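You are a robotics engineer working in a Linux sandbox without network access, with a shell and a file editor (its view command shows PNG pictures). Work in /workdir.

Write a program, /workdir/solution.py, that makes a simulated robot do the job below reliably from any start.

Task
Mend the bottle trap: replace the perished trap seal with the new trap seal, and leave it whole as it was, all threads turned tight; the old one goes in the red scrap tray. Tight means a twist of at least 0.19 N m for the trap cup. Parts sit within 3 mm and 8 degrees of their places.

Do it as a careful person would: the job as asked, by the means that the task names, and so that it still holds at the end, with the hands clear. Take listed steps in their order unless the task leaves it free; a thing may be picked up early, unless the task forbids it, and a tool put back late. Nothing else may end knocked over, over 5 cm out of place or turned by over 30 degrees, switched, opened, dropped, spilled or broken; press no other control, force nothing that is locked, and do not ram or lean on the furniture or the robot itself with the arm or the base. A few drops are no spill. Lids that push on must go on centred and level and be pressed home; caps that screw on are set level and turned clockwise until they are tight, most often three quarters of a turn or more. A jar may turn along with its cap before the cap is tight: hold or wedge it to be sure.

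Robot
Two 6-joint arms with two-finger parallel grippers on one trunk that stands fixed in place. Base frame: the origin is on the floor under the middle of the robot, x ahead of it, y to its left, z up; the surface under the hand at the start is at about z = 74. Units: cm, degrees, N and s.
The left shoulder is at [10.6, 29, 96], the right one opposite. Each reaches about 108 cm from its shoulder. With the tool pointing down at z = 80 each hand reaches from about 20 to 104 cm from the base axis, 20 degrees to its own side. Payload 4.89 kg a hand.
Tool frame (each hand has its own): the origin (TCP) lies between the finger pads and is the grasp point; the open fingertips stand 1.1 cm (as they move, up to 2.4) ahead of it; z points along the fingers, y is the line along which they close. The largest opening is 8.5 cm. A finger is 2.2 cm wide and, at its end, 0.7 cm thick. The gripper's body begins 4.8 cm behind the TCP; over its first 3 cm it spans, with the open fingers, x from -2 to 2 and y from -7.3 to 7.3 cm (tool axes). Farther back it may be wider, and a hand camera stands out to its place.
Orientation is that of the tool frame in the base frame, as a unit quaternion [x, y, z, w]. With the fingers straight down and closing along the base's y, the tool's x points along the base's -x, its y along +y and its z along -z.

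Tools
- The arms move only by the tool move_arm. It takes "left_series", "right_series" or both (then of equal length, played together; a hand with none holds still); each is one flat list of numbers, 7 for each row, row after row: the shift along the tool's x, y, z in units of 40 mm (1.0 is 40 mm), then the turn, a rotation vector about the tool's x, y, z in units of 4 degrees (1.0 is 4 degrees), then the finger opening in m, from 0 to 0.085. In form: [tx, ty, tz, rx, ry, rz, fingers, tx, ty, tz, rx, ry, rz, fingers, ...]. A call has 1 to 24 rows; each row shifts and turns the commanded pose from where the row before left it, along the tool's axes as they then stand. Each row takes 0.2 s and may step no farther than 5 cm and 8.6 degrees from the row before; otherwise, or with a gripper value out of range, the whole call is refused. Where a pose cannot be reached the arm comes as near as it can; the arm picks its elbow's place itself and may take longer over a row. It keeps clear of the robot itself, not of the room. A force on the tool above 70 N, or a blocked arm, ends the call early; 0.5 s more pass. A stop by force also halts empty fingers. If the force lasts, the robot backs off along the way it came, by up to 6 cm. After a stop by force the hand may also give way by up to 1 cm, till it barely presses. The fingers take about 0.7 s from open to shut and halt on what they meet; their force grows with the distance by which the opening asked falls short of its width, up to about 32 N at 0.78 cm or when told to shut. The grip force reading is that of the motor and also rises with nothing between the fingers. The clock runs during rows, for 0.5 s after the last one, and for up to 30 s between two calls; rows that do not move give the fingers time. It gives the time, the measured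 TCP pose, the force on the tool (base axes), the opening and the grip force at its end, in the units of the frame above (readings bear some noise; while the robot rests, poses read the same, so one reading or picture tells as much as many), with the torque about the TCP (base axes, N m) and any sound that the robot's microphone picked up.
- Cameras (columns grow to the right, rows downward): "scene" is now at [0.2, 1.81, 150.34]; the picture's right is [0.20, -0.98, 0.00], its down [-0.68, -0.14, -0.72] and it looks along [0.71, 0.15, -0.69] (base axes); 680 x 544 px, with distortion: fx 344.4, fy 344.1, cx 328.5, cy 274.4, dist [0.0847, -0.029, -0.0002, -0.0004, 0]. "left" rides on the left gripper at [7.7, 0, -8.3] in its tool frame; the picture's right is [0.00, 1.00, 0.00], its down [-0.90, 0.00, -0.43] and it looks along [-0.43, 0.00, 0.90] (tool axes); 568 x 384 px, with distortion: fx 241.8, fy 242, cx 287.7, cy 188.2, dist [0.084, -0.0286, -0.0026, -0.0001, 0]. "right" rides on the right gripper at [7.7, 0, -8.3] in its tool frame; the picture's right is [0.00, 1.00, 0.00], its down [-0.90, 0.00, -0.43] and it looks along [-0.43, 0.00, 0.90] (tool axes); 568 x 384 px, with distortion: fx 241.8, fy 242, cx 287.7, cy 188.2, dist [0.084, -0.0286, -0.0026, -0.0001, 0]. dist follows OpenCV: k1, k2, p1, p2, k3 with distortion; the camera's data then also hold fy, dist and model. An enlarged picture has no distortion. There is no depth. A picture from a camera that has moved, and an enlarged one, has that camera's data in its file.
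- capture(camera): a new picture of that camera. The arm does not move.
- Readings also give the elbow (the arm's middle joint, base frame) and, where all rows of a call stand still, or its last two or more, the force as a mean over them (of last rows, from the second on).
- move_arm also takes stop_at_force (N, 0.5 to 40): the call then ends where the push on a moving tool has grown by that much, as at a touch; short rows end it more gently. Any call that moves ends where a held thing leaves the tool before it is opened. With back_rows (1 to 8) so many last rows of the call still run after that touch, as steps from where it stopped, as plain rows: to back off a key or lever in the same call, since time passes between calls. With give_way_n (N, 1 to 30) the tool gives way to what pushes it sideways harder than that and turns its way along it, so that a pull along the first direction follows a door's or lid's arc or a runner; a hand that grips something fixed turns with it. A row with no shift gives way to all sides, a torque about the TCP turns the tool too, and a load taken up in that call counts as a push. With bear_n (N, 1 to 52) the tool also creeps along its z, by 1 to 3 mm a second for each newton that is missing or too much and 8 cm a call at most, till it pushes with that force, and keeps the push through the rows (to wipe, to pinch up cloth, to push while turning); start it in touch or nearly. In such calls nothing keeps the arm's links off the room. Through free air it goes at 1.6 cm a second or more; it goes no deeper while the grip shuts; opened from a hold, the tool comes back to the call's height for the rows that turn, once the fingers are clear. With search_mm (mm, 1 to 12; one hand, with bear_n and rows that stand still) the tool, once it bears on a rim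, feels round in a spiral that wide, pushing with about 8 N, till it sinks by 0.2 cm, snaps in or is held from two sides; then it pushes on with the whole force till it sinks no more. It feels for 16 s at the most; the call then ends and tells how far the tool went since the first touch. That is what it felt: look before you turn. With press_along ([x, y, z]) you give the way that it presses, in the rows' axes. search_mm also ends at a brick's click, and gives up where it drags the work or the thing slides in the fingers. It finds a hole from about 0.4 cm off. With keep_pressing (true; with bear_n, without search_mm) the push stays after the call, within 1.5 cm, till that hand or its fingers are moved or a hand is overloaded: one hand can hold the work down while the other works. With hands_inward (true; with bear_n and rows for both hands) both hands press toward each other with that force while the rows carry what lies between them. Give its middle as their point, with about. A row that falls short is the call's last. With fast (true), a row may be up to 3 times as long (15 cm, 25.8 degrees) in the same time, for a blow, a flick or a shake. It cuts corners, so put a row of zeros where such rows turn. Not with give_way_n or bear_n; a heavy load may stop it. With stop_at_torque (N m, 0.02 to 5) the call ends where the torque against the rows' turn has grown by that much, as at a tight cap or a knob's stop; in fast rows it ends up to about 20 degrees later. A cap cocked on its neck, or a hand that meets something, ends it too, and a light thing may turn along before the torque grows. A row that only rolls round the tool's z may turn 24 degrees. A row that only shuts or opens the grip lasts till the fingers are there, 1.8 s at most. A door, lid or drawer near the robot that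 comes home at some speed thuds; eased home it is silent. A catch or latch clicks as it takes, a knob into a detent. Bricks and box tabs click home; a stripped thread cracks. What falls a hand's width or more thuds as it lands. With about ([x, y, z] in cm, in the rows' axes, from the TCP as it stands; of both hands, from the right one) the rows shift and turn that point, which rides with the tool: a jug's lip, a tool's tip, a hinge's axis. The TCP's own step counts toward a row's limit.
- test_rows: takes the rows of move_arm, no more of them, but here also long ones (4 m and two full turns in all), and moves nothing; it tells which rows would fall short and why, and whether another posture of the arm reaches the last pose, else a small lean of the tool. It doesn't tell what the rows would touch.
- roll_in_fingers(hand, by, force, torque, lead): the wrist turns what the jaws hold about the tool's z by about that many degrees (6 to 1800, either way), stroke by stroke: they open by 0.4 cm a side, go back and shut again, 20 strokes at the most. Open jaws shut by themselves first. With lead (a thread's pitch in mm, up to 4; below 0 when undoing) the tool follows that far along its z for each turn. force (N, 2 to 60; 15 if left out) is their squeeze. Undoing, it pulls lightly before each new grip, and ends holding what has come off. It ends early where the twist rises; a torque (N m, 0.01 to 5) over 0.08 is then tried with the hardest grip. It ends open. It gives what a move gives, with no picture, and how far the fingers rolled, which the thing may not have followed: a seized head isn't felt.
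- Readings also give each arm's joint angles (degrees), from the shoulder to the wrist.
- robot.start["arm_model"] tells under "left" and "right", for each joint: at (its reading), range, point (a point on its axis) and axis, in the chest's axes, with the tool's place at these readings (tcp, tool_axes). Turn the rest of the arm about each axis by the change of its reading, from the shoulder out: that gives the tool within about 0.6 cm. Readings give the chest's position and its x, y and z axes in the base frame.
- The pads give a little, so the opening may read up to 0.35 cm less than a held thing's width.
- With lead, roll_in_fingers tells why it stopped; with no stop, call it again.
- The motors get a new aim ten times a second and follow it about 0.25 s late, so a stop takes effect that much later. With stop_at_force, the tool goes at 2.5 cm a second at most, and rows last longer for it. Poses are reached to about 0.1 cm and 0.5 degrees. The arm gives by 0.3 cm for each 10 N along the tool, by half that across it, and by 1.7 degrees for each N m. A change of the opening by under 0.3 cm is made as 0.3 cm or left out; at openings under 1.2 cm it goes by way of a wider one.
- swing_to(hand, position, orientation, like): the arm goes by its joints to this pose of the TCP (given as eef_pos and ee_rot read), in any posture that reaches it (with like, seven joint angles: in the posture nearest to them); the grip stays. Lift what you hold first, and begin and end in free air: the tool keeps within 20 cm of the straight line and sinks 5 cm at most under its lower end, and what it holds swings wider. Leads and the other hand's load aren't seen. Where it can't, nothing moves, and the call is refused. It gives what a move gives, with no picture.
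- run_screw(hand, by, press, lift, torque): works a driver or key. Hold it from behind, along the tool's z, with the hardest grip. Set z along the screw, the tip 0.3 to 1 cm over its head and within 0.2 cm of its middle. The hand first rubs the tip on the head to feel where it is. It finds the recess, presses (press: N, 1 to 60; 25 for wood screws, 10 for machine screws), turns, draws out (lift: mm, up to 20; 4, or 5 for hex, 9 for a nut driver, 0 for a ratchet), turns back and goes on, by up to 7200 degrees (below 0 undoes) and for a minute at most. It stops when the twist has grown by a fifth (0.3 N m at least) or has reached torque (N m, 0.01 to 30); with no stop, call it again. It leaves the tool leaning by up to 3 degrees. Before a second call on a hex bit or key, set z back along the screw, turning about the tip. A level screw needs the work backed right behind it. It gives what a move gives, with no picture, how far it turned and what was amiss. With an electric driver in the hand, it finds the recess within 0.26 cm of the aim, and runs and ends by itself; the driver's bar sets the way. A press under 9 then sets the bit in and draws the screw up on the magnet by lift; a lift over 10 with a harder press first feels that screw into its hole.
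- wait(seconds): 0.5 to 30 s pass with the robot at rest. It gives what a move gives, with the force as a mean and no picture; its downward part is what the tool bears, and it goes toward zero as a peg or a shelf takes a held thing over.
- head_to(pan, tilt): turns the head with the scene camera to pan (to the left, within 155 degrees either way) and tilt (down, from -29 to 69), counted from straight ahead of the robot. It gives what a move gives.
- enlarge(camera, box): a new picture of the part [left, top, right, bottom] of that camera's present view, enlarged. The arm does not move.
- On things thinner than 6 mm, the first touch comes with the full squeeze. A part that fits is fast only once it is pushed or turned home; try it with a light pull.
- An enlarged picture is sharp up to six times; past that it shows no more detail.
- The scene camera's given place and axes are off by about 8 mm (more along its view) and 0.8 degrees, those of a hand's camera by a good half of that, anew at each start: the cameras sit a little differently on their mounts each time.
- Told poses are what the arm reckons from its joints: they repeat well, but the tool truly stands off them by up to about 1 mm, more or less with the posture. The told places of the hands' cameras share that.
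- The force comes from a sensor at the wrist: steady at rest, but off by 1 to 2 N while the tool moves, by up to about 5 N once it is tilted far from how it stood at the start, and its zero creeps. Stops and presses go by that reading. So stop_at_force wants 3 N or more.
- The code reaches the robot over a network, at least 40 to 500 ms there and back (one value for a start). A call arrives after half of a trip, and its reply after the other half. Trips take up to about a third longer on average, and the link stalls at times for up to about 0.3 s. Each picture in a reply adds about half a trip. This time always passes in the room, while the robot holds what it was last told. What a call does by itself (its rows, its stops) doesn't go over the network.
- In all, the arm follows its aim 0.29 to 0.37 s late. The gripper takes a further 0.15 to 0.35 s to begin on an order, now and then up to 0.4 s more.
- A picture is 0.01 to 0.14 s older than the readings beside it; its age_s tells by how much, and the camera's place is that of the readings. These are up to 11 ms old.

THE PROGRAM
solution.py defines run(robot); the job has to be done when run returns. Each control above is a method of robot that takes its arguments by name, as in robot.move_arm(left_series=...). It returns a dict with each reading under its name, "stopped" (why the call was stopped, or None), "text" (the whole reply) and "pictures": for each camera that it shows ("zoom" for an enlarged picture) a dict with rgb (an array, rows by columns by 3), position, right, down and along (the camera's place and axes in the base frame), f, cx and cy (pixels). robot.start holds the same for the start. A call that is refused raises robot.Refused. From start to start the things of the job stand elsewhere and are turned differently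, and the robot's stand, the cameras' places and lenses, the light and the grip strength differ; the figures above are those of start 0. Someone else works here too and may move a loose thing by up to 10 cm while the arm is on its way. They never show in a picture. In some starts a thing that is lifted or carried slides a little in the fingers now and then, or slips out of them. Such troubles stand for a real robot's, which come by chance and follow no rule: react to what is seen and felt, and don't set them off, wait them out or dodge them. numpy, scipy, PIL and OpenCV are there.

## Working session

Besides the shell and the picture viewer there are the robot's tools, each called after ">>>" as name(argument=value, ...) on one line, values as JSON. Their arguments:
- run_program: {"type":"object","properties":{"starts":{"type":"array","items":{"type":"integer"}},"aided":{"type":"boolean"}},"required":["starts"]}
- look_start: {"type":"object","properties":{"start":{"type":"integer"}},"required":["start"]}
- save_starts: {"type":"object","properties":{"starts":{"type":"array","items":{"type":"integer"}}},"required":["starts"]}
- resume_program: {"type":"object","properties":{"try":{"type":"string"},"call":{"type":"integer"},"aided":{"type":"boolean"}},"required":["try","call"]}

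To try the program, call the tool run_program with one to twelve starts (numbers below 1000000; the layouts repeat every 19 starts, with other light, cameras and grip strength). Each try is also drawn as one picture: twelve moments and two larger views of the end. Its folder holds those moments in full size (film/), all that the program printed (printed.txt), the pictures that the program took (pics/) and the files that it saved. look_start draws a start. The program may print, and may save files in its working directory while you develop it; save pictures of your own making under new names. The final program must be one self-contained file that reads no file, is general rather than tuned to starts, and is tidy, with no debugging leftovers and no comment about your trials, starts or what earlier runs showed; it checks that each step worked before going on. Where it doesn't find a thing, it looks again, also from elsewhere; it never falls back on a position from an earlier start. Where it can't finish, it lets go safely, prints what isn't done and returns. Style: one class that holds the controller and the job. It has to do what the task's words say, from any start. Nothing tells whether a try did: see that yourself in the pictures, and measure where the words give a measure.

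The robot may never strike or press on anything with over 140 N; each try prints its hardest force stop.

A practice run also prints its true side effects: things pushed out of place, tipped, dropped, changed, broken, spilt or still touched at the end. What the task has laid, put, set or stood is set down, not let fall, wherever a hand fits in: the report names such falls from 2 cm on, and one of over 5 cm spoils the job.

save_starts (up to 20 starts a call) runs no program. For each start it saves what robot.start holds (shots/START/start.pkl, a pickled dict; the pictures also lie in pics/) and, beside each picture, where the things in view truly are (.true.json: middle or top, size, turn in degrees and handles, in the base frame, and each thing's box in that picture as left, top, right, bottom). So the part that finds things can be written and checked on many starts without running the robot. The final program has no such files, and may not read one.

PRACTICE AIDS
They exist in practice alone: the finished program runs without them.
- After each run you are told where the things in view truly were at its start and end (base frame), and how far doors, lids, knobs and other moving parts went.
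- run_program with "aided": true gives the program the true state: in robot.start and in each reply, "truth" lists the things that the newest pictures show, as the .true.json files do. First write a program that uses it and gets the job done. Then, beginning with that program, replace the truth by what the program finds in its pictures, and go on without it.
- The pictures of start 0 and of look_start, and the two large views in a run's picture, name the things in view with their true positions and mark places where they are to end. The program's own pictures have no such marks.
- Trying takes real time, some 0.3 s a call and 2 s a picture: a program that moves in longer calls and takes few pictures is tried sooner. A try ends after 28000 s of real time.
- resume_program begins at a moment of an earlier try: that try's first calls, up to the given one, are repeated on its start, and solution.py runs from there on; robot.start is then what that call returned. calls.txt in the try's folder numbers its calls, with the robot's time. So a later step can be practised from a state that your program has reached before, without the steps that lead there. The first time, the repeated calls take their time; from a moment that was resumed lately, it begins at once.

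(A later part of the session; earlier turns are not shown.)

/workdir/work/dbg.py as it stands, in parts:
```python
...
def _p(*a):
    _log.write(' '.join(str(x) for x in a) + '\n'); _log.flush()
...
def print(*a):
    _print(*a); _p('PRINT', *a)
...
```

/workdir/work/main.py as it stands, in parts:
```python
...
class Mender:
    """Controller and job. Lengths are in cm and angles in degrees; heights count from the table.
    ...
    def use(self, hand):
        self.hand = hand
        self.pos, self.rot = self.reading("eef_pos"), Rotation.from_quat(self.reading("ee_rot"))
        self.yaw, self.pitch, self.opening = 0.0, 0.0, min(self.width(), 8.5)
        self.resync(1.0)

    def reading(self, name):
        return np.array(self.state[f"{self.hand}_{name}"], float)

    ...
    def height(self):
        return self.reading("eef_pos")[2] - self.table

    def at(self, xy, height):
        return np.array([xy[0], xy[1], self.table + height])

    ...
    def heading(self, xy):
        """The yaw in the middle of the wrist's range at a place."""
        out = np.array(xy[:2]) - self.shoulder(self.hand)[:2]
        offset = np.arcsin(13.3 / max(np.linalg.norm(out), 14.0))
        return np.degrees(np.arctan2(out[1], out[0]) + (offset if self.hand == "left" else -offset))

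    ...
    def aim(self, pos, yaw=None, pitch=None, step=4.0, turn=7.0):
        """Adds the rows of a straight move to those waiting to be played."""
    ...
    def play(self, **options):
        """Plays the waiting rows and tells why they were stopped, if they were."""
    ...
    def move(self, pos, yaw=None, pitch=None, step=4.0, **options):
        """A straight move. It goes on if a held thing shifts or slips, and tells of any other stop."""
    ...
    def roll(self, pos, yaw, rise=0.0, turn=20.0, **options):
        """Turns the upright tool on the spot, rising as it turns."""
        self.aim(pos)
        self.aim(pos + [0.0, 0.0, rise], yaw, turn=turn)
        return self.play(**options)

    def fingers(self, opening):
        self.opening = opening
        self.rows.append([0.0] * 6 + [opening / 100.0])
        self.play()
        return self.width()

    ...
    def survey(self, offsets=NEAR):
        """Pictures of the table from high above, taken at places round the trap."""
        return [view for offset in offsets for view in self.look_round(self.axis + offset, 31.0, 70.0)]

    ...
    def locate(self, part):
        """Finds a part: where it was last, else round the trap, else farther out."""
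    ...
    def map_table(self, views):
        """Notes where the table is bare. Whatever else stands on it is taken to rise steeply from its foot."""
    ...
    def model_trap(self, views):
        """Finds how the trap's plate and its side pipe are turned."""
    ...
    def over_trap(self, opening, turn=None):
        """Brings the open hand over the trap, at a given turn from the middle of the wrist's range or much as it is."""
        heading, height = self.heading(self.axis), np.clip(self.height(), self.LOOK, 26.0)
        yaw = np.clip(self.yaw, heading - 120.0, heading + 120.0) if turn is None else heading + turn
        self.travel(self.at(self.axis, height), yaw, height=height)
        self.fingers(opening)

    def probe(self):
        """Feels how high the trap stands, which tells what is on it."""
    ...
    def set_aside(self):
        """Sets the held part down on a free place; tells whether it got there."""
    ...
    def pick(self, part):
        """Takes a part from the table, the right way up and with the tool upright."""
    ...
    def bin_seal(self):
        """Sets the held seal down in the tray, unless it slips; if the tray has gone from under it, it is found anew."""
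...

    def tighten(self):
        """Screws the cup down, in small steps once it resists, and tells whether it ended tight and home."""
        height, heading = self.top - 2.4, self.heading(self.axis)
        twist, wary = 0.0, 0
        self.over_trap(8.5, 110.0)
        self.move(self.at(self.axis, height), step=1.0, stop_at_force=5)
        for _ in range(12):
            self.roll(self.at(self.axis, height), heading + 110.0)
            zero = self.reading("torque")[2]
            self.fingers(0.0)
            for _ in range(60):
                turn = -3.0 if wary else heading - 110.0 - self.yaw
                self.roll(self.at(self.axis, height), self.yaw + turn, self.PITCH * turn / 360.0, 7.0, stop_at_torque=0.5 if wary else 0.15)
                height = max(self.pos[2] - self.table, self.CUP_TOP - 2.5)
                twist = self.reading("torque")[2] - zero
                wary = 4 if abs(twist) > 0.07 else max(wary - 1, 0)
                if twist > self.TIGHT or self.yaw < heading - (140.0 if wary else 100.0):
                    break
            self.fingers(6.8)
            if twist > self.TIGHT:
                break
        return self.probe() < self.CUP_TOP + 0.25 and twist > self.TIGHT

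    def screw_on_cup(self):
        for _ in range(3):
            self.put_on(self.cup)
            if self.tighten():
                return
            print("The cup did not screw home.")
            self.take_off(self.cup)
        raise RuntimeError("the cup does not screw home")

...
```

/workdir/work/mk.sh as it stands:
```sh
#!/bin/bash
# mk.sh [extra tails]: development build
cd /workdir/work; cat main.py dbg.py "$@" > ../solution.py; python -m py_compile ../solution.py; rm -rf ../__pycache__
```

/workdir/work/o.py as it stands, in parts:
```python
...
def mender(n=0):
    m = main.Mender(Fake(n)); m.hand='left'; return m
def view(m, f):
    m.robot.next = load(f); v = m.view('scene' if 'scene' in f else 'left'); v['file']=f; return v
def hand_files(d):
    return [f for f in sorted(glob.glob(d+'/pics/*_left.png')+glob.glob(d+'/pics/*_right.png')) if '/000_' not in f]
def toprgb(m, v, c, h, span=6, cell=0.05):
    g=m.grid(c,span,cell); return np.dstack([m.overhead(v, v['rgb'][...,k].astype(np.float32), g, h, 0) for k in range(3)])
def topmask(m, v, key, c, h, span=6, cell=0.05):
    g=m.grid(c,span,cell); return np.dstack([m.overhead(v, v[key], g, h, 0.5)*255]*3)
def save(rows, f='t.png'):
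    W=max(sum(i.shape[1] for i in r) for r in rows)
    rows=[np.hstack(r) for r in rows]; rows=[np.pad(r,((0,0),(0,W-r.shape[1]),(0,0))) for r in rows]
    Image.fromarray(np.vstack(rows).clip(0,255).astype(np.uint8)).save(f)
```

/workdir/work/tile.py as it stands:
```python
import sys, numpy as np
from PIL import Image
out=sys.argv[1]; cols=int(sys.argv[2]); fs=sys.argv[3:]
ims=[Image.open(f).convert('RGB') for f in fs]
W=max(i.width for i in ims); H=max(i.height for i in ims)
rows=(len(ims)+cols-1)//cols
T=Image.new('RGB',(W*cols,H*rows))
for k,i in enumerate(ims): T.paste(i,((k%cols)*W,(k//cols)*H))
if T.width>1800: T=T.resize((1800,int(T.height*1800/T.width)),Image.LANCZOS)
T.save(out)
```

```bash
cd /workdir; for s in 128 134; do echo == $s; awk '/DROP.*old/{f=1} f{print} /seal_in_tray -> True/{exit}' runs/049_start$s/log.txt | grep -v 'plan' | head -32| cut -c1-150; done; ls runs/049_start127/pics | sed -n 1,200p | tr '\n' ' ' | cut -c1-1500; grep -n capture runs/049_start127/calls.txt | awk '$2>280 && $2<302' 
```

```text
== 128
   DROP 262.2 old seal 9
   DROP at [  3.11 -27.98   0.8 ] tilt 0
PRINT The old seal slipped from the fingers.
 268.5 lower [71.59 -6.9  77.12] -12.35 0.00 -> False h 26.00 w 3.54 ff 0.0 yaw -12
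PRINT The old seal is not in the tray yet.
   empty 3.54 0.0
 282.8 press_seal -> None 
         spot old seal [ 0.63 71.66 -7.83] None first 0.63 rest 0.00
         spot old seal [ 0.87 72.06 -7.83] None first 0.87 rest 0.00
         spot old seal [ 0.81 71.66 -8.33] None first 0.81 rest 0.00
 293.9 sight old seal [71.56 -6.93] -> True [71.76 -8.  ] None bias [-0.21  0.2 ]
   ERR old seal [ 0.16 -0.1 ] z 74.8 tilt 0
         spot old seal [ 0.23 71.86 -7.6 ] None first 0.23 rest 0.00
 309.9 grip old seal [71.7  -6.17 76.9 ] 2.02 0.00 -> True h 2.90 w 1.05 ff 40.7 yaw 2
 317.8 lower [72.43 -5.27 77.12] -27.35 0.00 -> True h 2.89 w 1.05 ff 40.7 yaw -27
         spot scrap tray [ 0.37 71.99 -6.9 ] 90 first 0.26 rest 0.37
         spot scrap tray [ 0.74 71.99 -6.9 ] 90 first 0.44 rest 0.74
         spot old seal [ 0.88 72.09 -7.  ] None first 0.88 rest 0.00
 323.2 seal_in_tray -> True 
== 134
   DROP 309.1 old seal 3
   DROP at [  1.11 -22.8    1.8 ] tilt 151
PRINT The old seal slipped from the fingers.
 317.2 lower [ 61.4  -22.07  77.19] 21.74 0.00 -> False h 26.06 w 3.48 ff 0.1 yaw 22
PRINT The old seal is not in the tray yet.
   empty 3.8 0.2
 333.0 press_seal -> None 
         spot old seal [  0.33  64.75 -27.38] None first 0.33 rest 0.00
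         spot old seal [  0.5   59.25 -17.58] None first 0.50 rest 0.00
         spot old seal [  0.48  59.65 -17.78] None first 0.48 rest 0.00
         spot old seal [  0.47  59.68 -17.92] None first 0.47 rest 0.00
         spot old seal [  0.56  59.28 -17.52] None first 0.56 rest 0.00
         spot old seal [  0.3   59.48 -18.22] None first 0.30 rest 0.00
 357.6 sight old seal [ 61.35 -22.08] -> True [ 59.34 -17.86] None bias [0.06 0.26]
   ERR old seal [-0.26 -0.06] z 75.8 tilt 151
         spot old seal [  0.12  60.54 -18.76] None first 0.12 rest 0.00
 377.6 grip old seal [ 61.16 -17.98  76.97] -93.77 0.00 -> True h 2.92 w 1.27 ff 24.9 yaw -94
 387.0 lower [ 62.13 -20.38  77.19] -23.26 0.00 -> True h 2.82 w 1.27 ff 24.8 yaw -23
         spot scrap tray [  0.41  61.3  -21.57] 90 first 0.29 rest 0.41
         spot scrap tray [  0.76  61.4  -21.77] 90 first 0.45 rest 0.76
         spot old seal [  0.87  61.   -21.67] None first 0.87 rest 0.00
 393.6 seal_in_tray -> True 
000_left.json 000_left.png 000_right.json 000_right.png 000_scene.json 000_scene.png 001_scene.json 001_scene.png 006_right.json 006_right.png 008_right.json 008_right.png 011_right.json 011_right.png 014_right.json 014_right.png 017_right.json 017_right.png 019_right.json 019_right.png 023_right.json 023_right.png 025_right.json 025_right.png 027_right.json 027_right.png 031_right.json 031_right.png 033_right.json 033_right.png 036_right.json 036_right.png 111_scene.json 111_scene.png 112_right.json 112_right.png 122_right.json 122_right.png 125_right.json 125_right.png 127_right.json 127_right.png 130_right.json 130_right.png 132_right.json 132_right.png 135_right.json 135_right.png 138_right.json 138_right.png 140_right.json 140_right.png 142_right.json 142_right.png 153_scene.json 153_scene.png 154_right.json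 154_right.png 167_right.json 167_right.png 169_right.json 169_right.png 172_right.json 172_right.png 175_right.json 175_right.png 177_right.json 177_right.png 179_right.json 179_right.png 182_right.json 182_right.png 185_right.json 185_right.png 187_right.json 187_right.png 190_right.json 190_right.png 192_right.json 192_right.png 194_right.json 194_right.png 199_right.json 199_right.png 204_right.json 204_right.png 207_right.json 207_right.png 209_right.json 209_right.png 214_right.json 214_right.png 220_right.json 220_right.png 222_right.json 222_right.png 224_right.json 224_right.png 227_right.json 227_right.png 229_right.json 229_right.png 232_right.json 232_righ
159:159 282.3 s capture
161:161 284.7 s capture
163:163 287.1 s capture
167:167 298.1 s capture
```

```bash
cd /workdir; cat work/o.py; grep -h "slipped" -B3 runs/047_*/log.txt runs/048_*/log.txt | grep -v "spot\|ERR" | cut -c1-150 | grep -v "^--" | grep -B3 "cup slipped" | head -40
```

```text
"""offline harness for main.py"""
from off import load, glob, json
import numpy as np, cv2, importlib, pickle
from PIL import Image
import main
np.set_printoptions(precision=2, suppress=True, linewidth=200)
class Fake:
    def __init__(s, n=0): s.start = pickle.load(open(f'../shots/{n%19}/start.pkl','rb')); s.next=None
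    def capture(s, camera): return {'pictures': {camera: s.next}}
def mender(n=0):
    m = main.Mender(Fake(n)); m.hand='left'; return m
def view(m, f):
    m.robot.next = load(f); v = m.view('scene' if 'scene' in f else 'left'); v['file']=f; return v
def hand_files(d):
    return [f for f in sorted(glob.glob(d+'/pics/*_left.png')+glob.glob(d+'/pics/*_right.png')) if '/000_' not in f]
def toprgb(m, v, c, h, span=6, cell=0.05):
    g=m.grid(c,span,cell); return np.dstack([m.overhead(v, v['rgb'][...,k].astype(np.float32), g, h, 0) for k in range(3)])
def topmask(m, v, key, c, h, span=6, cell=0.05):
    g=m.grid(c,span,cell); return np.dstack([m.overhead(v, v[key], g, h, 0.5)*255]*3)
def save(rows, f='t.png'):
    W=max(sum(i.shape[1] for i in r) for r in rows)
    rows=[np.hstack(r) for r in rows]; rows=[np.pad(r,((0,0),(0,W-r.shape[1]),(0,0))) for r in rows]
    Image.fromarray(np.vstack(rows).clip(0,255).astype(np.uint8)).save(f)
 146.6 free_place cup (0.00) -> ([58.46 15.53] 106.32) 
   HEARD 150.7 ['heard: thud']
   STOP 150.7 stopped in row 14 (left hand): the held thing left the tool; the commanded pose is now the measured  0.89
PRINT The cup slipped from the fingers.
 122.5 unscrew -> None h 13.60 w 5.30 ff 26.1 yaw 137
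 122.5 free_place cup (0.00) -> ([ 50.49 -13.81] 137.73) 
   STOP 126.3 stopped in row 14 (right hand): the held thing left the tool; the commanded pose is now the measured 4.25
PRINT The cup slipped from the fingers.
 306.4 plan [43.41 10.58] 4.20 8.50 0.00 None -> ([43.41 10.58 78.17] 147.68 0.00) 
 317.4 grip cup [43.41 10.58 78.17] 147.68 0.00 -> True h 4.17 w 5.39 ff 22.1 yaw 148
   STOP 319.3 stopped in row 7 (right hand): the held thing left the tool; the commanded pose is now the measured  0.96
PRINT The cup slipped from the fingers.
 333.1 grip cup [53.51 14.65 78.23] 89.10 0.00 -> True h 4.19 w 5.40 ff 25.9 yaw 89
   HEARD 336.6 ['heard: thud']
   STOP 336.6 stopped in row 14 (left hand): the held thing left the tool; the commanded pose is now the measured  0.0
PRINT The cup slipped from the fingers.
--
 426.6 grip cup [63.51 14.52 78.26] 91.51 0.00 -> True h 4.20 w 5.41 ff 26.8 yaw 92
   HEARD 429.1 ['heard: thud']
   STOP 429.1 stopped in row 8 (left hand): the held thing left the tool; the commanded pose is now the measured o 0.0
PRINT The cup slipped from the fingers.
--
 144.3 free_place cup (0.00) -> ([57.44 15.  ] 105.56) 
   HEARD 147.9 ['heard: thud']
   STOP 147.9 stopped in row 12 (left hand): the held thing left the tool; the commanded pose is now the measured  0.0
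PRINT The cup slipped from the fingers.
```

```bash
cd /workdir; for s in 129; do echo == $s; awk '/DROP.*old/{f=1} f{print} /seal_in_tray -> True/{exit}' runs/049_start$s/log.txt | grep -v 'plan\|spot' | head -32| cut -c1-150; done; grep -h "HEARD" runs/049_start128/log.txt runs/049_start129/log.txt; cd work; python - <<'EOF'
from o import *
m=mender(); m.table=74
fs=hand_files('../runs/049_start127')
view(m,fs[0])
v=view(m,'../runs/049_start127/pics/199_right.png')
c=(74.5,-4.6)
r1=[cv2.resize(v['rgb'],None,fx=0.8,fy=0.8)[:241,:454].astype(float), toprgb(m,v,c,0.6), topmask(m,v,'dark',c,0.6)]
fs=hand_files('../runs/049_start128')
m=mender(); view(m,fs[0])
import re
calls=[l.split() for l in open('../runs/049_start128/calls.txt')]
print([ (c[0],c[1]) for c in calls if c[3]=='capture' and 290<float(c[1])<325])
save([r1])
EOF
ls ../runs/049_start128/pics | grep png | tr '\n' ' ' | cut -c300-900
```

```text
== 129
   DROP 227.2 old seal 11
   DROP at [  2.97 -26.92   0.8 ] tilt 0
PRINT The old seal slipped from the fingers.
 232.8 lower [ 71.48 -21.98  77.11] 20.79 0.00 -> False h 25.94 w 3.49 ff 0.1 yaw 21
PRINT The old seal is not in the tray yet.
   empty 3.79 0.0
 246.9 press_seal -> None 
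 257.8 sight old seal [ 71.39 -21.94] -> True [ 71.53 -22.  ] None bias [ 0.09 -0.41]
   ERR old seal [ 0.03 -0.1 ] z 74.8 tilt 0
 270.9 grip old seal [ 72.28 -20.33  76.89] -24.24 0.00 -> True h 2.90 w 1.04 ff 20.8 yaw -24
 275.4 lower [ 72.23 -20.31  77.11] -24.21 0.00 -> True h 2.90 w 1.04 ff 21.4 yaw -24
 280.7 seal_in_tray -> True 
   HEARD 170.0 ['heard: thud']
   HEARD 262.2 ['heard: thud']
   HEARD 169.5 ['heard: thud']
   HEARD 227.2 ['heard: thud']
[('147', '291.5'), ('149', '294.2'), ('154', '308.1'), ('158', '318.0'), ('162', '323.4')]
png 136_left.png 139_left.png 141_left.png 144_left.png 147_left.png 149_left.png 151_left.png 162_scene.png 163_left.png 176_left.png 178_left.png 181_left.png 186_left.png 191_left.png 195_left.png 199_left.png 201_left.png 203_left.png 208_left.png 211_scene.png 212_left.png 223_left.png 225_left.png 227_left.png 230_left.png 232_left.png 234_left.png 238_left.png 240_left.png 242_left.png 245_left.png 247_left.png 249_left.png 254_left.png 264_left.png 267_left.png 269_left.png 271_left.png 292_left.png 294_left.png 296_left.png 326_left.png 328_left.png 331_left.png 346_left.png 349_left.p
```

View /workdir/work/t.png

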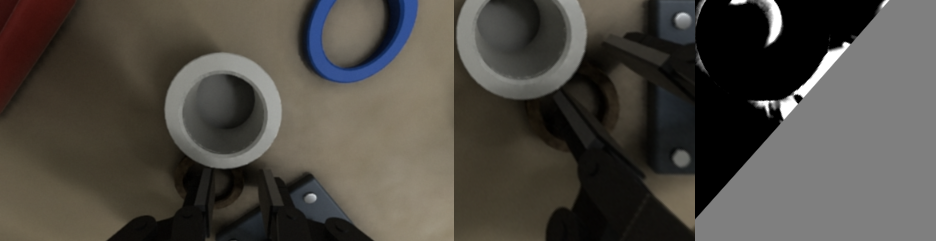

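```bash
cd /workdir/runs/049_start128; python ../../work/tile.py ../../work/t.png 3 pics/163_left.png pics/181_left.png pics/186_left.png pics/191_left.png pics/195_left.png pics/199_left.png; awk '/seal_in_tray -> True/{f=1} f{print}' log.txt | grep -v "spot\|plan\|ERR\|torque" | cut -c1-130
```

```text
 323.2 seal_in_tray -> True 
 335.1 sight new seal [82.07 14.95] -> True [82.81 14.44] None bias [-0.24  0.18]
 348.3 grip new seal [81.41 15.62 76.9 ] 49.64 0.00 -> True h 2.88 w 1.05 ff 40.4 yaw 50
   DROP 354.6 new seal 4
   DROP at [13.21  2.72  0.4 ] tilt 180
PRINT The new seal slipped from the fingers.
   empty 3.67 0.2
 371.8 press_seal -> None 
 381.9 sight new seal [67.08 21.27] -> False [67.08 21.27] None bias [-0.24  0.18]
 401.5 guesses new seal views -> ([81.05 23.27]) 
 412.0 sight new seal [81.05 23.27] -> True [81.69 22.89] None bias [-0.25  0.19]
 424.1 grip new seal [80.3  21.69 76.9 ] 130.64 0.00 -> True h 2.92 w 0.99 ff 40.4 yaw 131
 446.1 search -> None h 14.22 w 0.99 ff 41.1 yaw 124
   empty 3.67 0.0
 457.9 press_seal -> -0.04 
   SEAT new seal [ 0.01 -0.08  9.2 ] tilt 180
 468.3 sight sieve [75.68 47.55] -> True [75.65 47.56] 64.60599 bias [-0.33  0.18]
 479.9 grip sieve [75.65 47.56 76.92] -115.39 0.00 -> True h 2.89 w 3.77 ff 40.4 yaw -115
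PRINT The sieve is not the right way up.
 479.9 free_place sieve (-45.00 45.00) -> ([58.49 37.4 ] -110.37) 
 487.9 lower [58.49 37.4  76.92] -110.37 0.00 -> True h 2.88 w 3.77 ff 40.9 yaw -110
 517.2 sight sieve [58.49 37.4 ] -> True [58.71 37.64] None bias [-0.52  0.18]
 528.2 grip sieve [58.71 37.64 76.92] 114.85 0.00 -> True h 2.91 w 4.62 ff 40.9 yaw 115
PRINT The sieve is not the right way up.
 528.2 free_place sieve (-45.00 45.00) -> ([65.71 35.84] 36.92) 
 538.5 lower [65.71 35.84 76.92] 36.92 0.00 -> True h 2.91 w 4.62 ff 41.4 yaw 37
 585.4 sight sieve [65.71 35.84] -> True [65.54 36.05] None bias [-0.07  0.18]
 597.1 grip sieve [65.54 36.05 76.92] -97.85 0.00 -> True h 2.86 w 3.88 ff 40.2 yaw -98
   STOP 610.0 stopped in row 1 (left hand): it sank and bears again, or is held from two sides; the commanded pose 3.88
 610.0 search -> None h 12.49 w 3.88 ff 41.1 yaw -98
 620.3 probe -> 13.48 
   SEAT sieve [-0.09 -0.08 11.5 ] tilt 0
 630.0 sight cup [53.45 14.61] -> True [53.45 14.63] None bias [-0.27  0.18]
 641.7 grip cup [53.45 14.63 78.22] 89.08 0.00 -> True h 4.16 w 5.41 ff 40.2 yaw 89
 662.1 probe -> 14.92 
 759.7 probe -> 14.04 
 759.7 tighten -> True 
   SEAT cup [ 0.01 -0.08 10.7 ] tilt 0
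   TWIST 0.64
PRINT The trap is mended.
```

View /workdir/work/t.png

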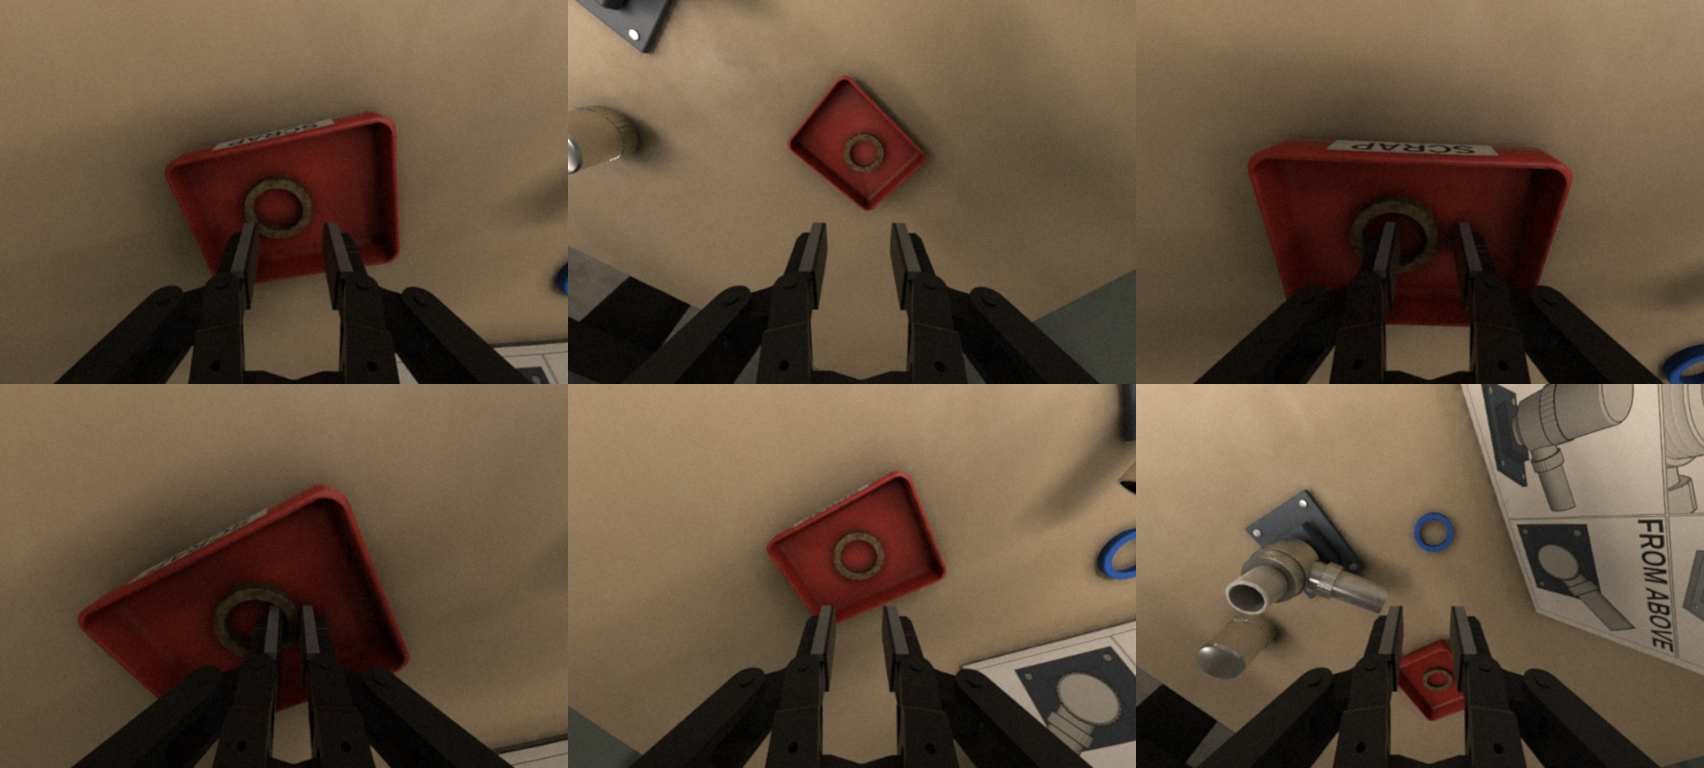

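```bash
cd /workdir/runs/049_start128; grep "torque stop" log.txt | tail -5; awk '$2>715' calls.txt | tr '\n' ' '; echo; awk '$2>255 && $2<325' calls.txt | tr '\n' ' '; grep find_trap log.txt
```

```text
   torque stop 690.6 [-0.1  -0.01 -0.05] [-0.2  0.9  0.5]
   torque stop 692.0 [-0.1  -0.02 -0.04] [-0.2  0.9  0.9]
   torque stop 713.2 [-0.06  0.06 -0.06] [1.  0.6 1.1]
   torque stop 746.1 [-0.03  0.04 -0.05] [0.1 0.3 0.3]
339 717.9 s move_arm 340 719.4 s move_arm 341 722.7 s move_arm 342 724.9 s move_arm 343 731.4 s move_arm 344 734.0 s move_arm 345 735.6 s move_arm 346 738.9 s move_arm 347 741.0 s move_arm 348 746.1 s move_arm 349 750.8 s move_arm 350 752.5 s move_arm 351 754.0 s move_arm 352 755.6 s move_arm 353 758.6 s move_arm 354 759.7 s move_arm 355 760.0 s capture 356 761.8 s move_arm 357 763.1 s move_arm 
129 255.2 s move_arm 130 256.3 s move_arm 131 262.2 s move_arm 132 262.5 s capture 133 263.1 s capture 134 264.3 s move_arm 135 265.5 s move_arm 136 266.6 s move_arm 137 268.5 s move_arm 138 271.6 s move_arm 139 272.7 s move_arm 140 278.4 s move_arm 141 281.3 s move_arm 142 282.8 s move_arm 143 287.3 s move_arm 144 288.6 s move_arm 145 288.8 s capture 146 291.3 s move_arm 147 291.5 s capture 148 293.9 s move_arm 149 294.2 s capture 150 300.2 s move_arm 151 301.3 s move_arm 152 302.6 s move_arm 153 307.9 s move_arm 154 308.1 s capture 155 309.9 s move_arm 156 314.3 s move_arm 157 317.8 s move_arm 158 318.0 s capture 159 319.7 s move_arm 160 321.0 s move_arm 161 323.2 s move_arm 162 323.4 s capture   64.0 find_trap -> None left axis [68.49 20.08] table 74.02 clutter 1328 pipe [ 7.39 -8.81] tray [71.47 -6.6 ] seal [82.07 14.95]
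```

```bash
cd /workdir; cat > work/h2.py <<'EOF'


def run(robot):
    m = Mender(robot)
    m.shoulder = lambda hand: np.array([-0.02, 0.01, 96.0]) + np.array([10.6, 29, 0])
    m.table, m.axis = 74.02, np.array([68.49, 20.08])
    m.use('left'); m.opening = 0.0
    try:
        h = m.height(); hd = m.heading(m.axis)
        _p('start', h, m.yaw, hd - 110, m.reading('torque'))
        m.roll(m.at(m.axis, h), hd - 110 + 40, -0.08, 3.5)
        h = m.height()
        for k in range(30):
            m.roll(m.at(m.axis, h), m.yaw - 2, 0, 3.5)
            _p('yaw %.1f' % m.yaw, m.reading('torque'), m.reading('force'), 'heard' in m.state['text'])
            if m.reading('torque')[2] > 0.6: break
        for k in range(25):
            m.roll(m.at(m.axis, h), m.yaw + 2, 0, 3.5)
            _p('back %.1f' % m.yaw, m.reading('torque')[2])
    except Exception:
        _p(_tb.format_exc())
EOF
work/mk.sh h2.py
```

```text
(no output)
```

>>> resume_program(try="049_start128", call=348, aided=true)

```text
start 128: the program ran to its end; ended at 810 s after 45 calls; force stops 0; side effects: hk cup is still touched; hk seal old was dropped, not set down; picture: runs/050_start128/film.png
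truly, at the start (base frame, cm): new trap seal middle [82.8, 14.3, 74.4], turned 136.0 degrees; trap cup middle [68.5, 20.0, 84.7], turned -90.0 degrees; red scrap tray top [71.5, -7.0, 74.4], turned -90.0 degrees
truly, at the end (base frame, cm): new trap seal middle [68.5, 20.0, 83.2], turned -106.0 degrees; trap cup middle [68.5, 20.0, 84.8], turned -20.0 degrees; perished trap seal middle [71.7, -7.0, 74.8], turned -109.0 degrees; red scrap tray top [71.5, -7.0, 74.4], turned -90.0 degrees; scrap tray middle [71.5, -7.0, 75.2], turned -90.0 degrees; leaflet middle [100.7, 17.6, 87.3], turned -94.0 degrees
```

```bash
cd /workdir; cat runs/050_start128/log.txt | cut -c1-100
```

```text
start 11.439999999999998 -8.375610859492184 -105.64667234109632 [-0.03  0.04 -0.05]
yaw -67.6 [ 0.11 -0.05  0.03] [0.1 0.2 0.3] False
yaw -69.6 [0.04 0.   0.06] [-0.1 -0.4 -2.3] False
yaw -71.6 [-0.11  0.01  0.08] [-0.6  0.9 -2.6] False
yaw -73.6 [-0.08 -0.02  0.1 ] [-0.9  0.4 -3. ] False
yaw -75.6 [-0.1   0.04  0.13] [-0.3  0.6 -2.9] False
yaw -77.6 [-0.11  0.09  0.15] [-0.1  0.7 -2.6] False
yaw -79.6 [ 0.01 -0.09  0.18] [-1.3 -0.1 -2.8] False
yaw -81.6 [-0.02 -0.02  0.2 ] [-0.8  0.1 -2.8] False
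yaw -83.6 [-0.08 -0.03  0.23] [-0.9  0.4 -2.9] False
yaw -85.6 [0.   0.01 0.27] [-0.6 -0.2 -2.9] False
yaw -87.6 [-0.08 -0.05  0.29] [-0.9  0.3 -2.7] False
yaw -89.6 [0.   0.01 0.31] [-0.6 -0.1 -2.9] False
yaw -91.6 [-0.09 -0.1   0.35] [-1.5  0.5 -3. ] False
yaw -93.6 [-0.12 -0.02  0.37] [-0.9  0.6 -2.9] False
yaw -95.6 [-0.05  0.08  0.35] [-0.3  0.  -3.1] False
yaw -97.6 [-0.02  0.04  0.35] [-0.5 -0.1 -2.7] False
yaw -99.6 [-0.1   0.03  0.37] [-0.4  0.5 -2.7] False
yaw -101.6 [-0.08 -0.02  0.32] [-0.5  0.5 -2.8] False
yaw -103.6 [-0.08 -0.01  0.61] [-0.6 -0.3 -3. ] False
back -101.6 -0.23
back -99.6 -0.35
back -97.6 -0.33
back -95.6 -0.33
back -93.6 -0.31
back -91.6 -0.28
back -89.6 -0.25
back -87.6 -0.22
back -85.6 -0.21
back -83.6 -0.16
back -81.6 -0.14
back -79.6 -0.13
back -77.6 -0.09
back -75.6 -0.06
back -73.6 -0.04
back -71.6 -0.02
back -69.6 -0.02
back -67.6 -0.04
back -65.6 -0.03
back -63.6 -0.03
back -61.6 -0.03
back -59.6 -0.04
back -57.6 -0.05
back -55.6 -0.03
back -53.6 -0.04
```

```bash
cd /workdir/work; python - <<'EOF'
s=open('main.py').read()
a=s.index('    def tighten(self):'); b=s.index('    def screw_on_cup(self):')
s=s[:a]+'''    def tighten(self):
        """Screws the cup down, in steps that shrink as it resists, and tells whether it ended tight and home."""
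        height, heading, twist = self.top - 2.4, self.heading(self.axis), 0.0
        self.over_trap(8.5, 110.0)
        self.move(self.at(self.axis, height), step=1.0, stop_at_force=5)
        for _ in range(10):
            self.roll(self.at(self.axis, height), heading + 110.0)
            zero = self.reading("torque")[2]
            self.fingers(0.0)
            for _ in range(30):
                turn = np.clip(60.0 * (self.TIGHT + 0.06 - twist), 3.0, 20.0)
                height = max(height - self.PITCH * turn / 360.0, self.CUP_TOP - 2.45)
                self.aim(self.at(self.axis, height), self.yaw - turn)
                self.play(stop_at_torque=0.5)
                twist = self.reading("torque")[2] - zero
                if twist > self.TIGHT or self.yaw < heading - (100.0 if twist < 0.1 else 140.0):
                    break
            self.fingers(6.8)
            if twist > self.TIGHT:
                break
        return self.probe() < self.CUP_TOP + 0.25 and twist > self.TIGHT

'''+s[b:]
open('main.py','w').write(s)
EOF
cat > h2.py <<'EOF'


def run(robot):
    m = Mender(robot)
    m.shoulder = lambda hand: np.array([-0.02, 0.01, 96.0]) + np.array([10.6, 29, 0])
    m.table, m.axis, m.top = 74.02, np.array([68.49, 20.08]), 11.8
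    m.use('left')
    try:
        views = m.survey(); m.map_table(views); m.model_trap(views)
        m.cup.place = np.array([53.45, 14.61]); m.new_seal.place = np.array([82.8, 14.4]); m.sieve.place = np.array([75.6, 47.5])
        m.locate(m.tray)
        m.old_seal.place = m.tray.place
        m.pick(m.old_seal)
        if VIA:
            m.set_aside(); m.pick(m.old_seal)
        m.bin_seal()
    except Exception:
        _p(_tb.format_exc())
VIA = False
EOF
./mk.sh h2.py
```

```text
(no output)
```

>>> resume_program(try="049_start128", call=137, aided=true)

```text
start 128: the program ran to its end; ended at 352 s after 52 calls; force stops 0; side effects: hk seal old was dropped, not set down; picture: runs/051_start128/film.png
truly, at the start (base frame, cm): new trap seal middle [82.8, 14.3, 74.4], turned 136.0 degrees; trap cup middle [68.5, 20.0, 84.7], turned -90.0 degrees; red scrap tray top [71.5, -7.0, 74.4], turned -90.0 degrees
truly, at the end (base frame, cm): new trap seal middle [82.8, 14.3, 74.4], turned 136.0 degrees; trap cup middle [53.5, 14.5, 77.3], turned -68.0 degrees; perished trap seal middle [71.5, -7.1, 74.8], turned -38.0 degrees; red scrap tray top [71.5, -7.0, 74.4], turned -90.0 degrees; scrap tray middle [71.5, -7.0, 75.2], turned -90.0 degrees; leaflet middle [100.7, 17.6, 87.3], turned -94.0 degrees
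```

```bash
cd /workdir; grep -v "spot\|plan" runs/051_start128/log.txt | cut -c1-140; sed -i 's/^VIA = False/VIA = True/' work/h2.py; work/mk.sh h2.py
```

```text
 306.6 guesses scrap tray views -> ([71.34 -6.41]) 
 317.5 sight scrap tray [71.34 -6.41] -> True [71.59 -6.99] 90 bias [-0.38  0.23]
   ERR scrap tray [0.09 0.01] z 74.4 tilt None
 326.2 sight old seal [71.59 -6.99] -> True [71.73 -8.  ] None bias [-0.23  0.18]
   ERR old seal [ 0.13 -0.1 ] z 74.8 tilt 0
 340.5 grip old seal [72.37 -6.28 76.9 ] -20.46 0.00 -> True h 2.87 w 1.05 ff 40.5 yaw -20
 348.6 lower [70.81 -5.33 77.12] 25.28 0.00 -> True h 2.90 w 1.05 ff 40.7 yaw 25
```

>>> resume_program(try="049_start128", call=137, aided=true)

```text
start 128: the program ran to its end; ended at 390 s after 69 calls; force stops 0; side effects: hk seal old was dropped, not set down; picture: runs/052_start128/film.png
truly, at the start (base frame, cm): new trap seal middle [82.8, 14.3, 74.4], turned 136.0 degrees; trap cup middle [68.5, 20.0, 84.7], turned -90.0 degrees; red scrap tray top [71.5, -7.0, 74.4], turned -90.0 degrees
truly, at the end (base frame, cm): new trap seal middle [82.8, 14.3, 74.4], turned 136.0 degrees; trap cup middle [53.5, 14.5, 77.3], turned -68.0 degrees; perished trap seal middle [71.7, -7.0, 74.8], turned -173.0 degrees; red scrap tray top [71.5, -7.0, 74.4], turned -90.0 degrees; scrap tray middle [71.5, -7.0, 75.2], turned -90.0 degrees; leaflet middle [100.7, 17.6, 87.3], turned -94.0 degrees
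```

```bash
cd /workdir; for s in 125 130 131 135; do echo == $s; grep find_trap runs/049_start$s/log.txt | cut -c1-60; grep -v "spot\|plan" runs/049_start$s/log.txt | tail -7 | cut -c1-150; done; tail -4 runs/049_start125/calls.txt
```

```text
== 125
  64.1 find_trap -> None right axis [63.55  0.08] table 74.0
 300.6 guesses old seal views -> () 
 338.7 guesses old seal views -> ([66.95 -3.37] [ 26.35 -23.59] [ 63.95 -23.36] [15.71 24.19]) 
 350.1 sight old seal [66.95 -3.37] -> False [ 66.66 -26.8 ] None bias [-0.22 -0.36]
 361.5 sight old seal [ 26.35 -23.59] -> False [ 66.66 -26.8 ] None bias [-0.22 -0.36]
 372.4 sight old seal [ 63.95 -23.36] -> False [ 66.66 -26.8 ] None bias [-0.22 -0.36]
EXC in sight
PRINT Stopped: the arm did not get where it was sent (out of reach). Not done: put the old seal in the scrap tray, fit the new seal, put the sieve bac
== 130
  56.7 find_trap -> None right axis [63.5   5.03] table 74.0
 297.6 sight sieve [82.06 -2.03] -> False [48.18 17.89] None bias [0.03 0.32]
 308.6 sight sieve [28.25  2.15] -> False [48.18 17.89] None bias [0.03 0.32]
 319.8 sight sieve [ 92.52 -23.34] -> False [48.18 17.89] None bias [0.03 0.32]
 331.1 sight sieve [27.04  8.78] -> False [48.18 17.89] None bias [0.03 0.32]
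 343.9 sight sieve [ 77.4  -62.97] -> False [48.18 17.89] None bias [0.03 0.32]
EXC in sight
PRINT Stopped: the arm did not get where it was sent (out of reach). Not done: take the sieve off, put the old seal in the scrap tray, fit the new sea
== 131
  60.7 find_trap -> None left axis [68.48 20.02] table 74.01
 294.4 guesses old seal views -> ([71.83 16.7 ] [63.5  26.61]) 
 303.6 sight old seal [71.83 16.7 ] -> False [71.42  3.  ] None bias [0.12 0.32]
 312.5 sight old seal [63.5  26.61] -> False [71.42  3.  ] None bias [0.12 0.32]
 349.8 guesses old seal views -> ([ 80.02 -31.01] [30.48 -3.26]) 
 362.2 sight old seal [ 80.02 -31.01] -> False [71.42  3.  ] None bias [0.12 0.32]
 372.5 sight old seal [30.48 -3.26] -> False [71.42  3.  ] None bias [0.12 0.32]
PRINT Stopped: the old seal is not to be seen. Not done: put the old seal in the scrap tray, fit the new seal, put the sieve back, screw the cup on ti
== 135
  58.0 find_trap -> None left axis [63.56 10.02] table 74.03
   empty 3.69 0.0
 307.1 press_seal -> None 
 314.9 sight new seal [64.43  8.42] -> False [64.43  8.42] None bias [0.31 0.18]
 331.4 guesses new seal views -> ([65.79 -9.67]) 
 340.5 sight new seal [65.79 -9.67] -> False [64.43  8.42] None bias [0.31 0.18]
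 375.3 guesses new seal views -> () 
PRINT Stopped: the new seal is not to be seen. Not done: fit the new seal, put the sieve back, screw the cup on tight.
197 372.6 s capture
198 377.8 s move_arm
199 379.2 s move_arm
200 380.3 s move_arm
```

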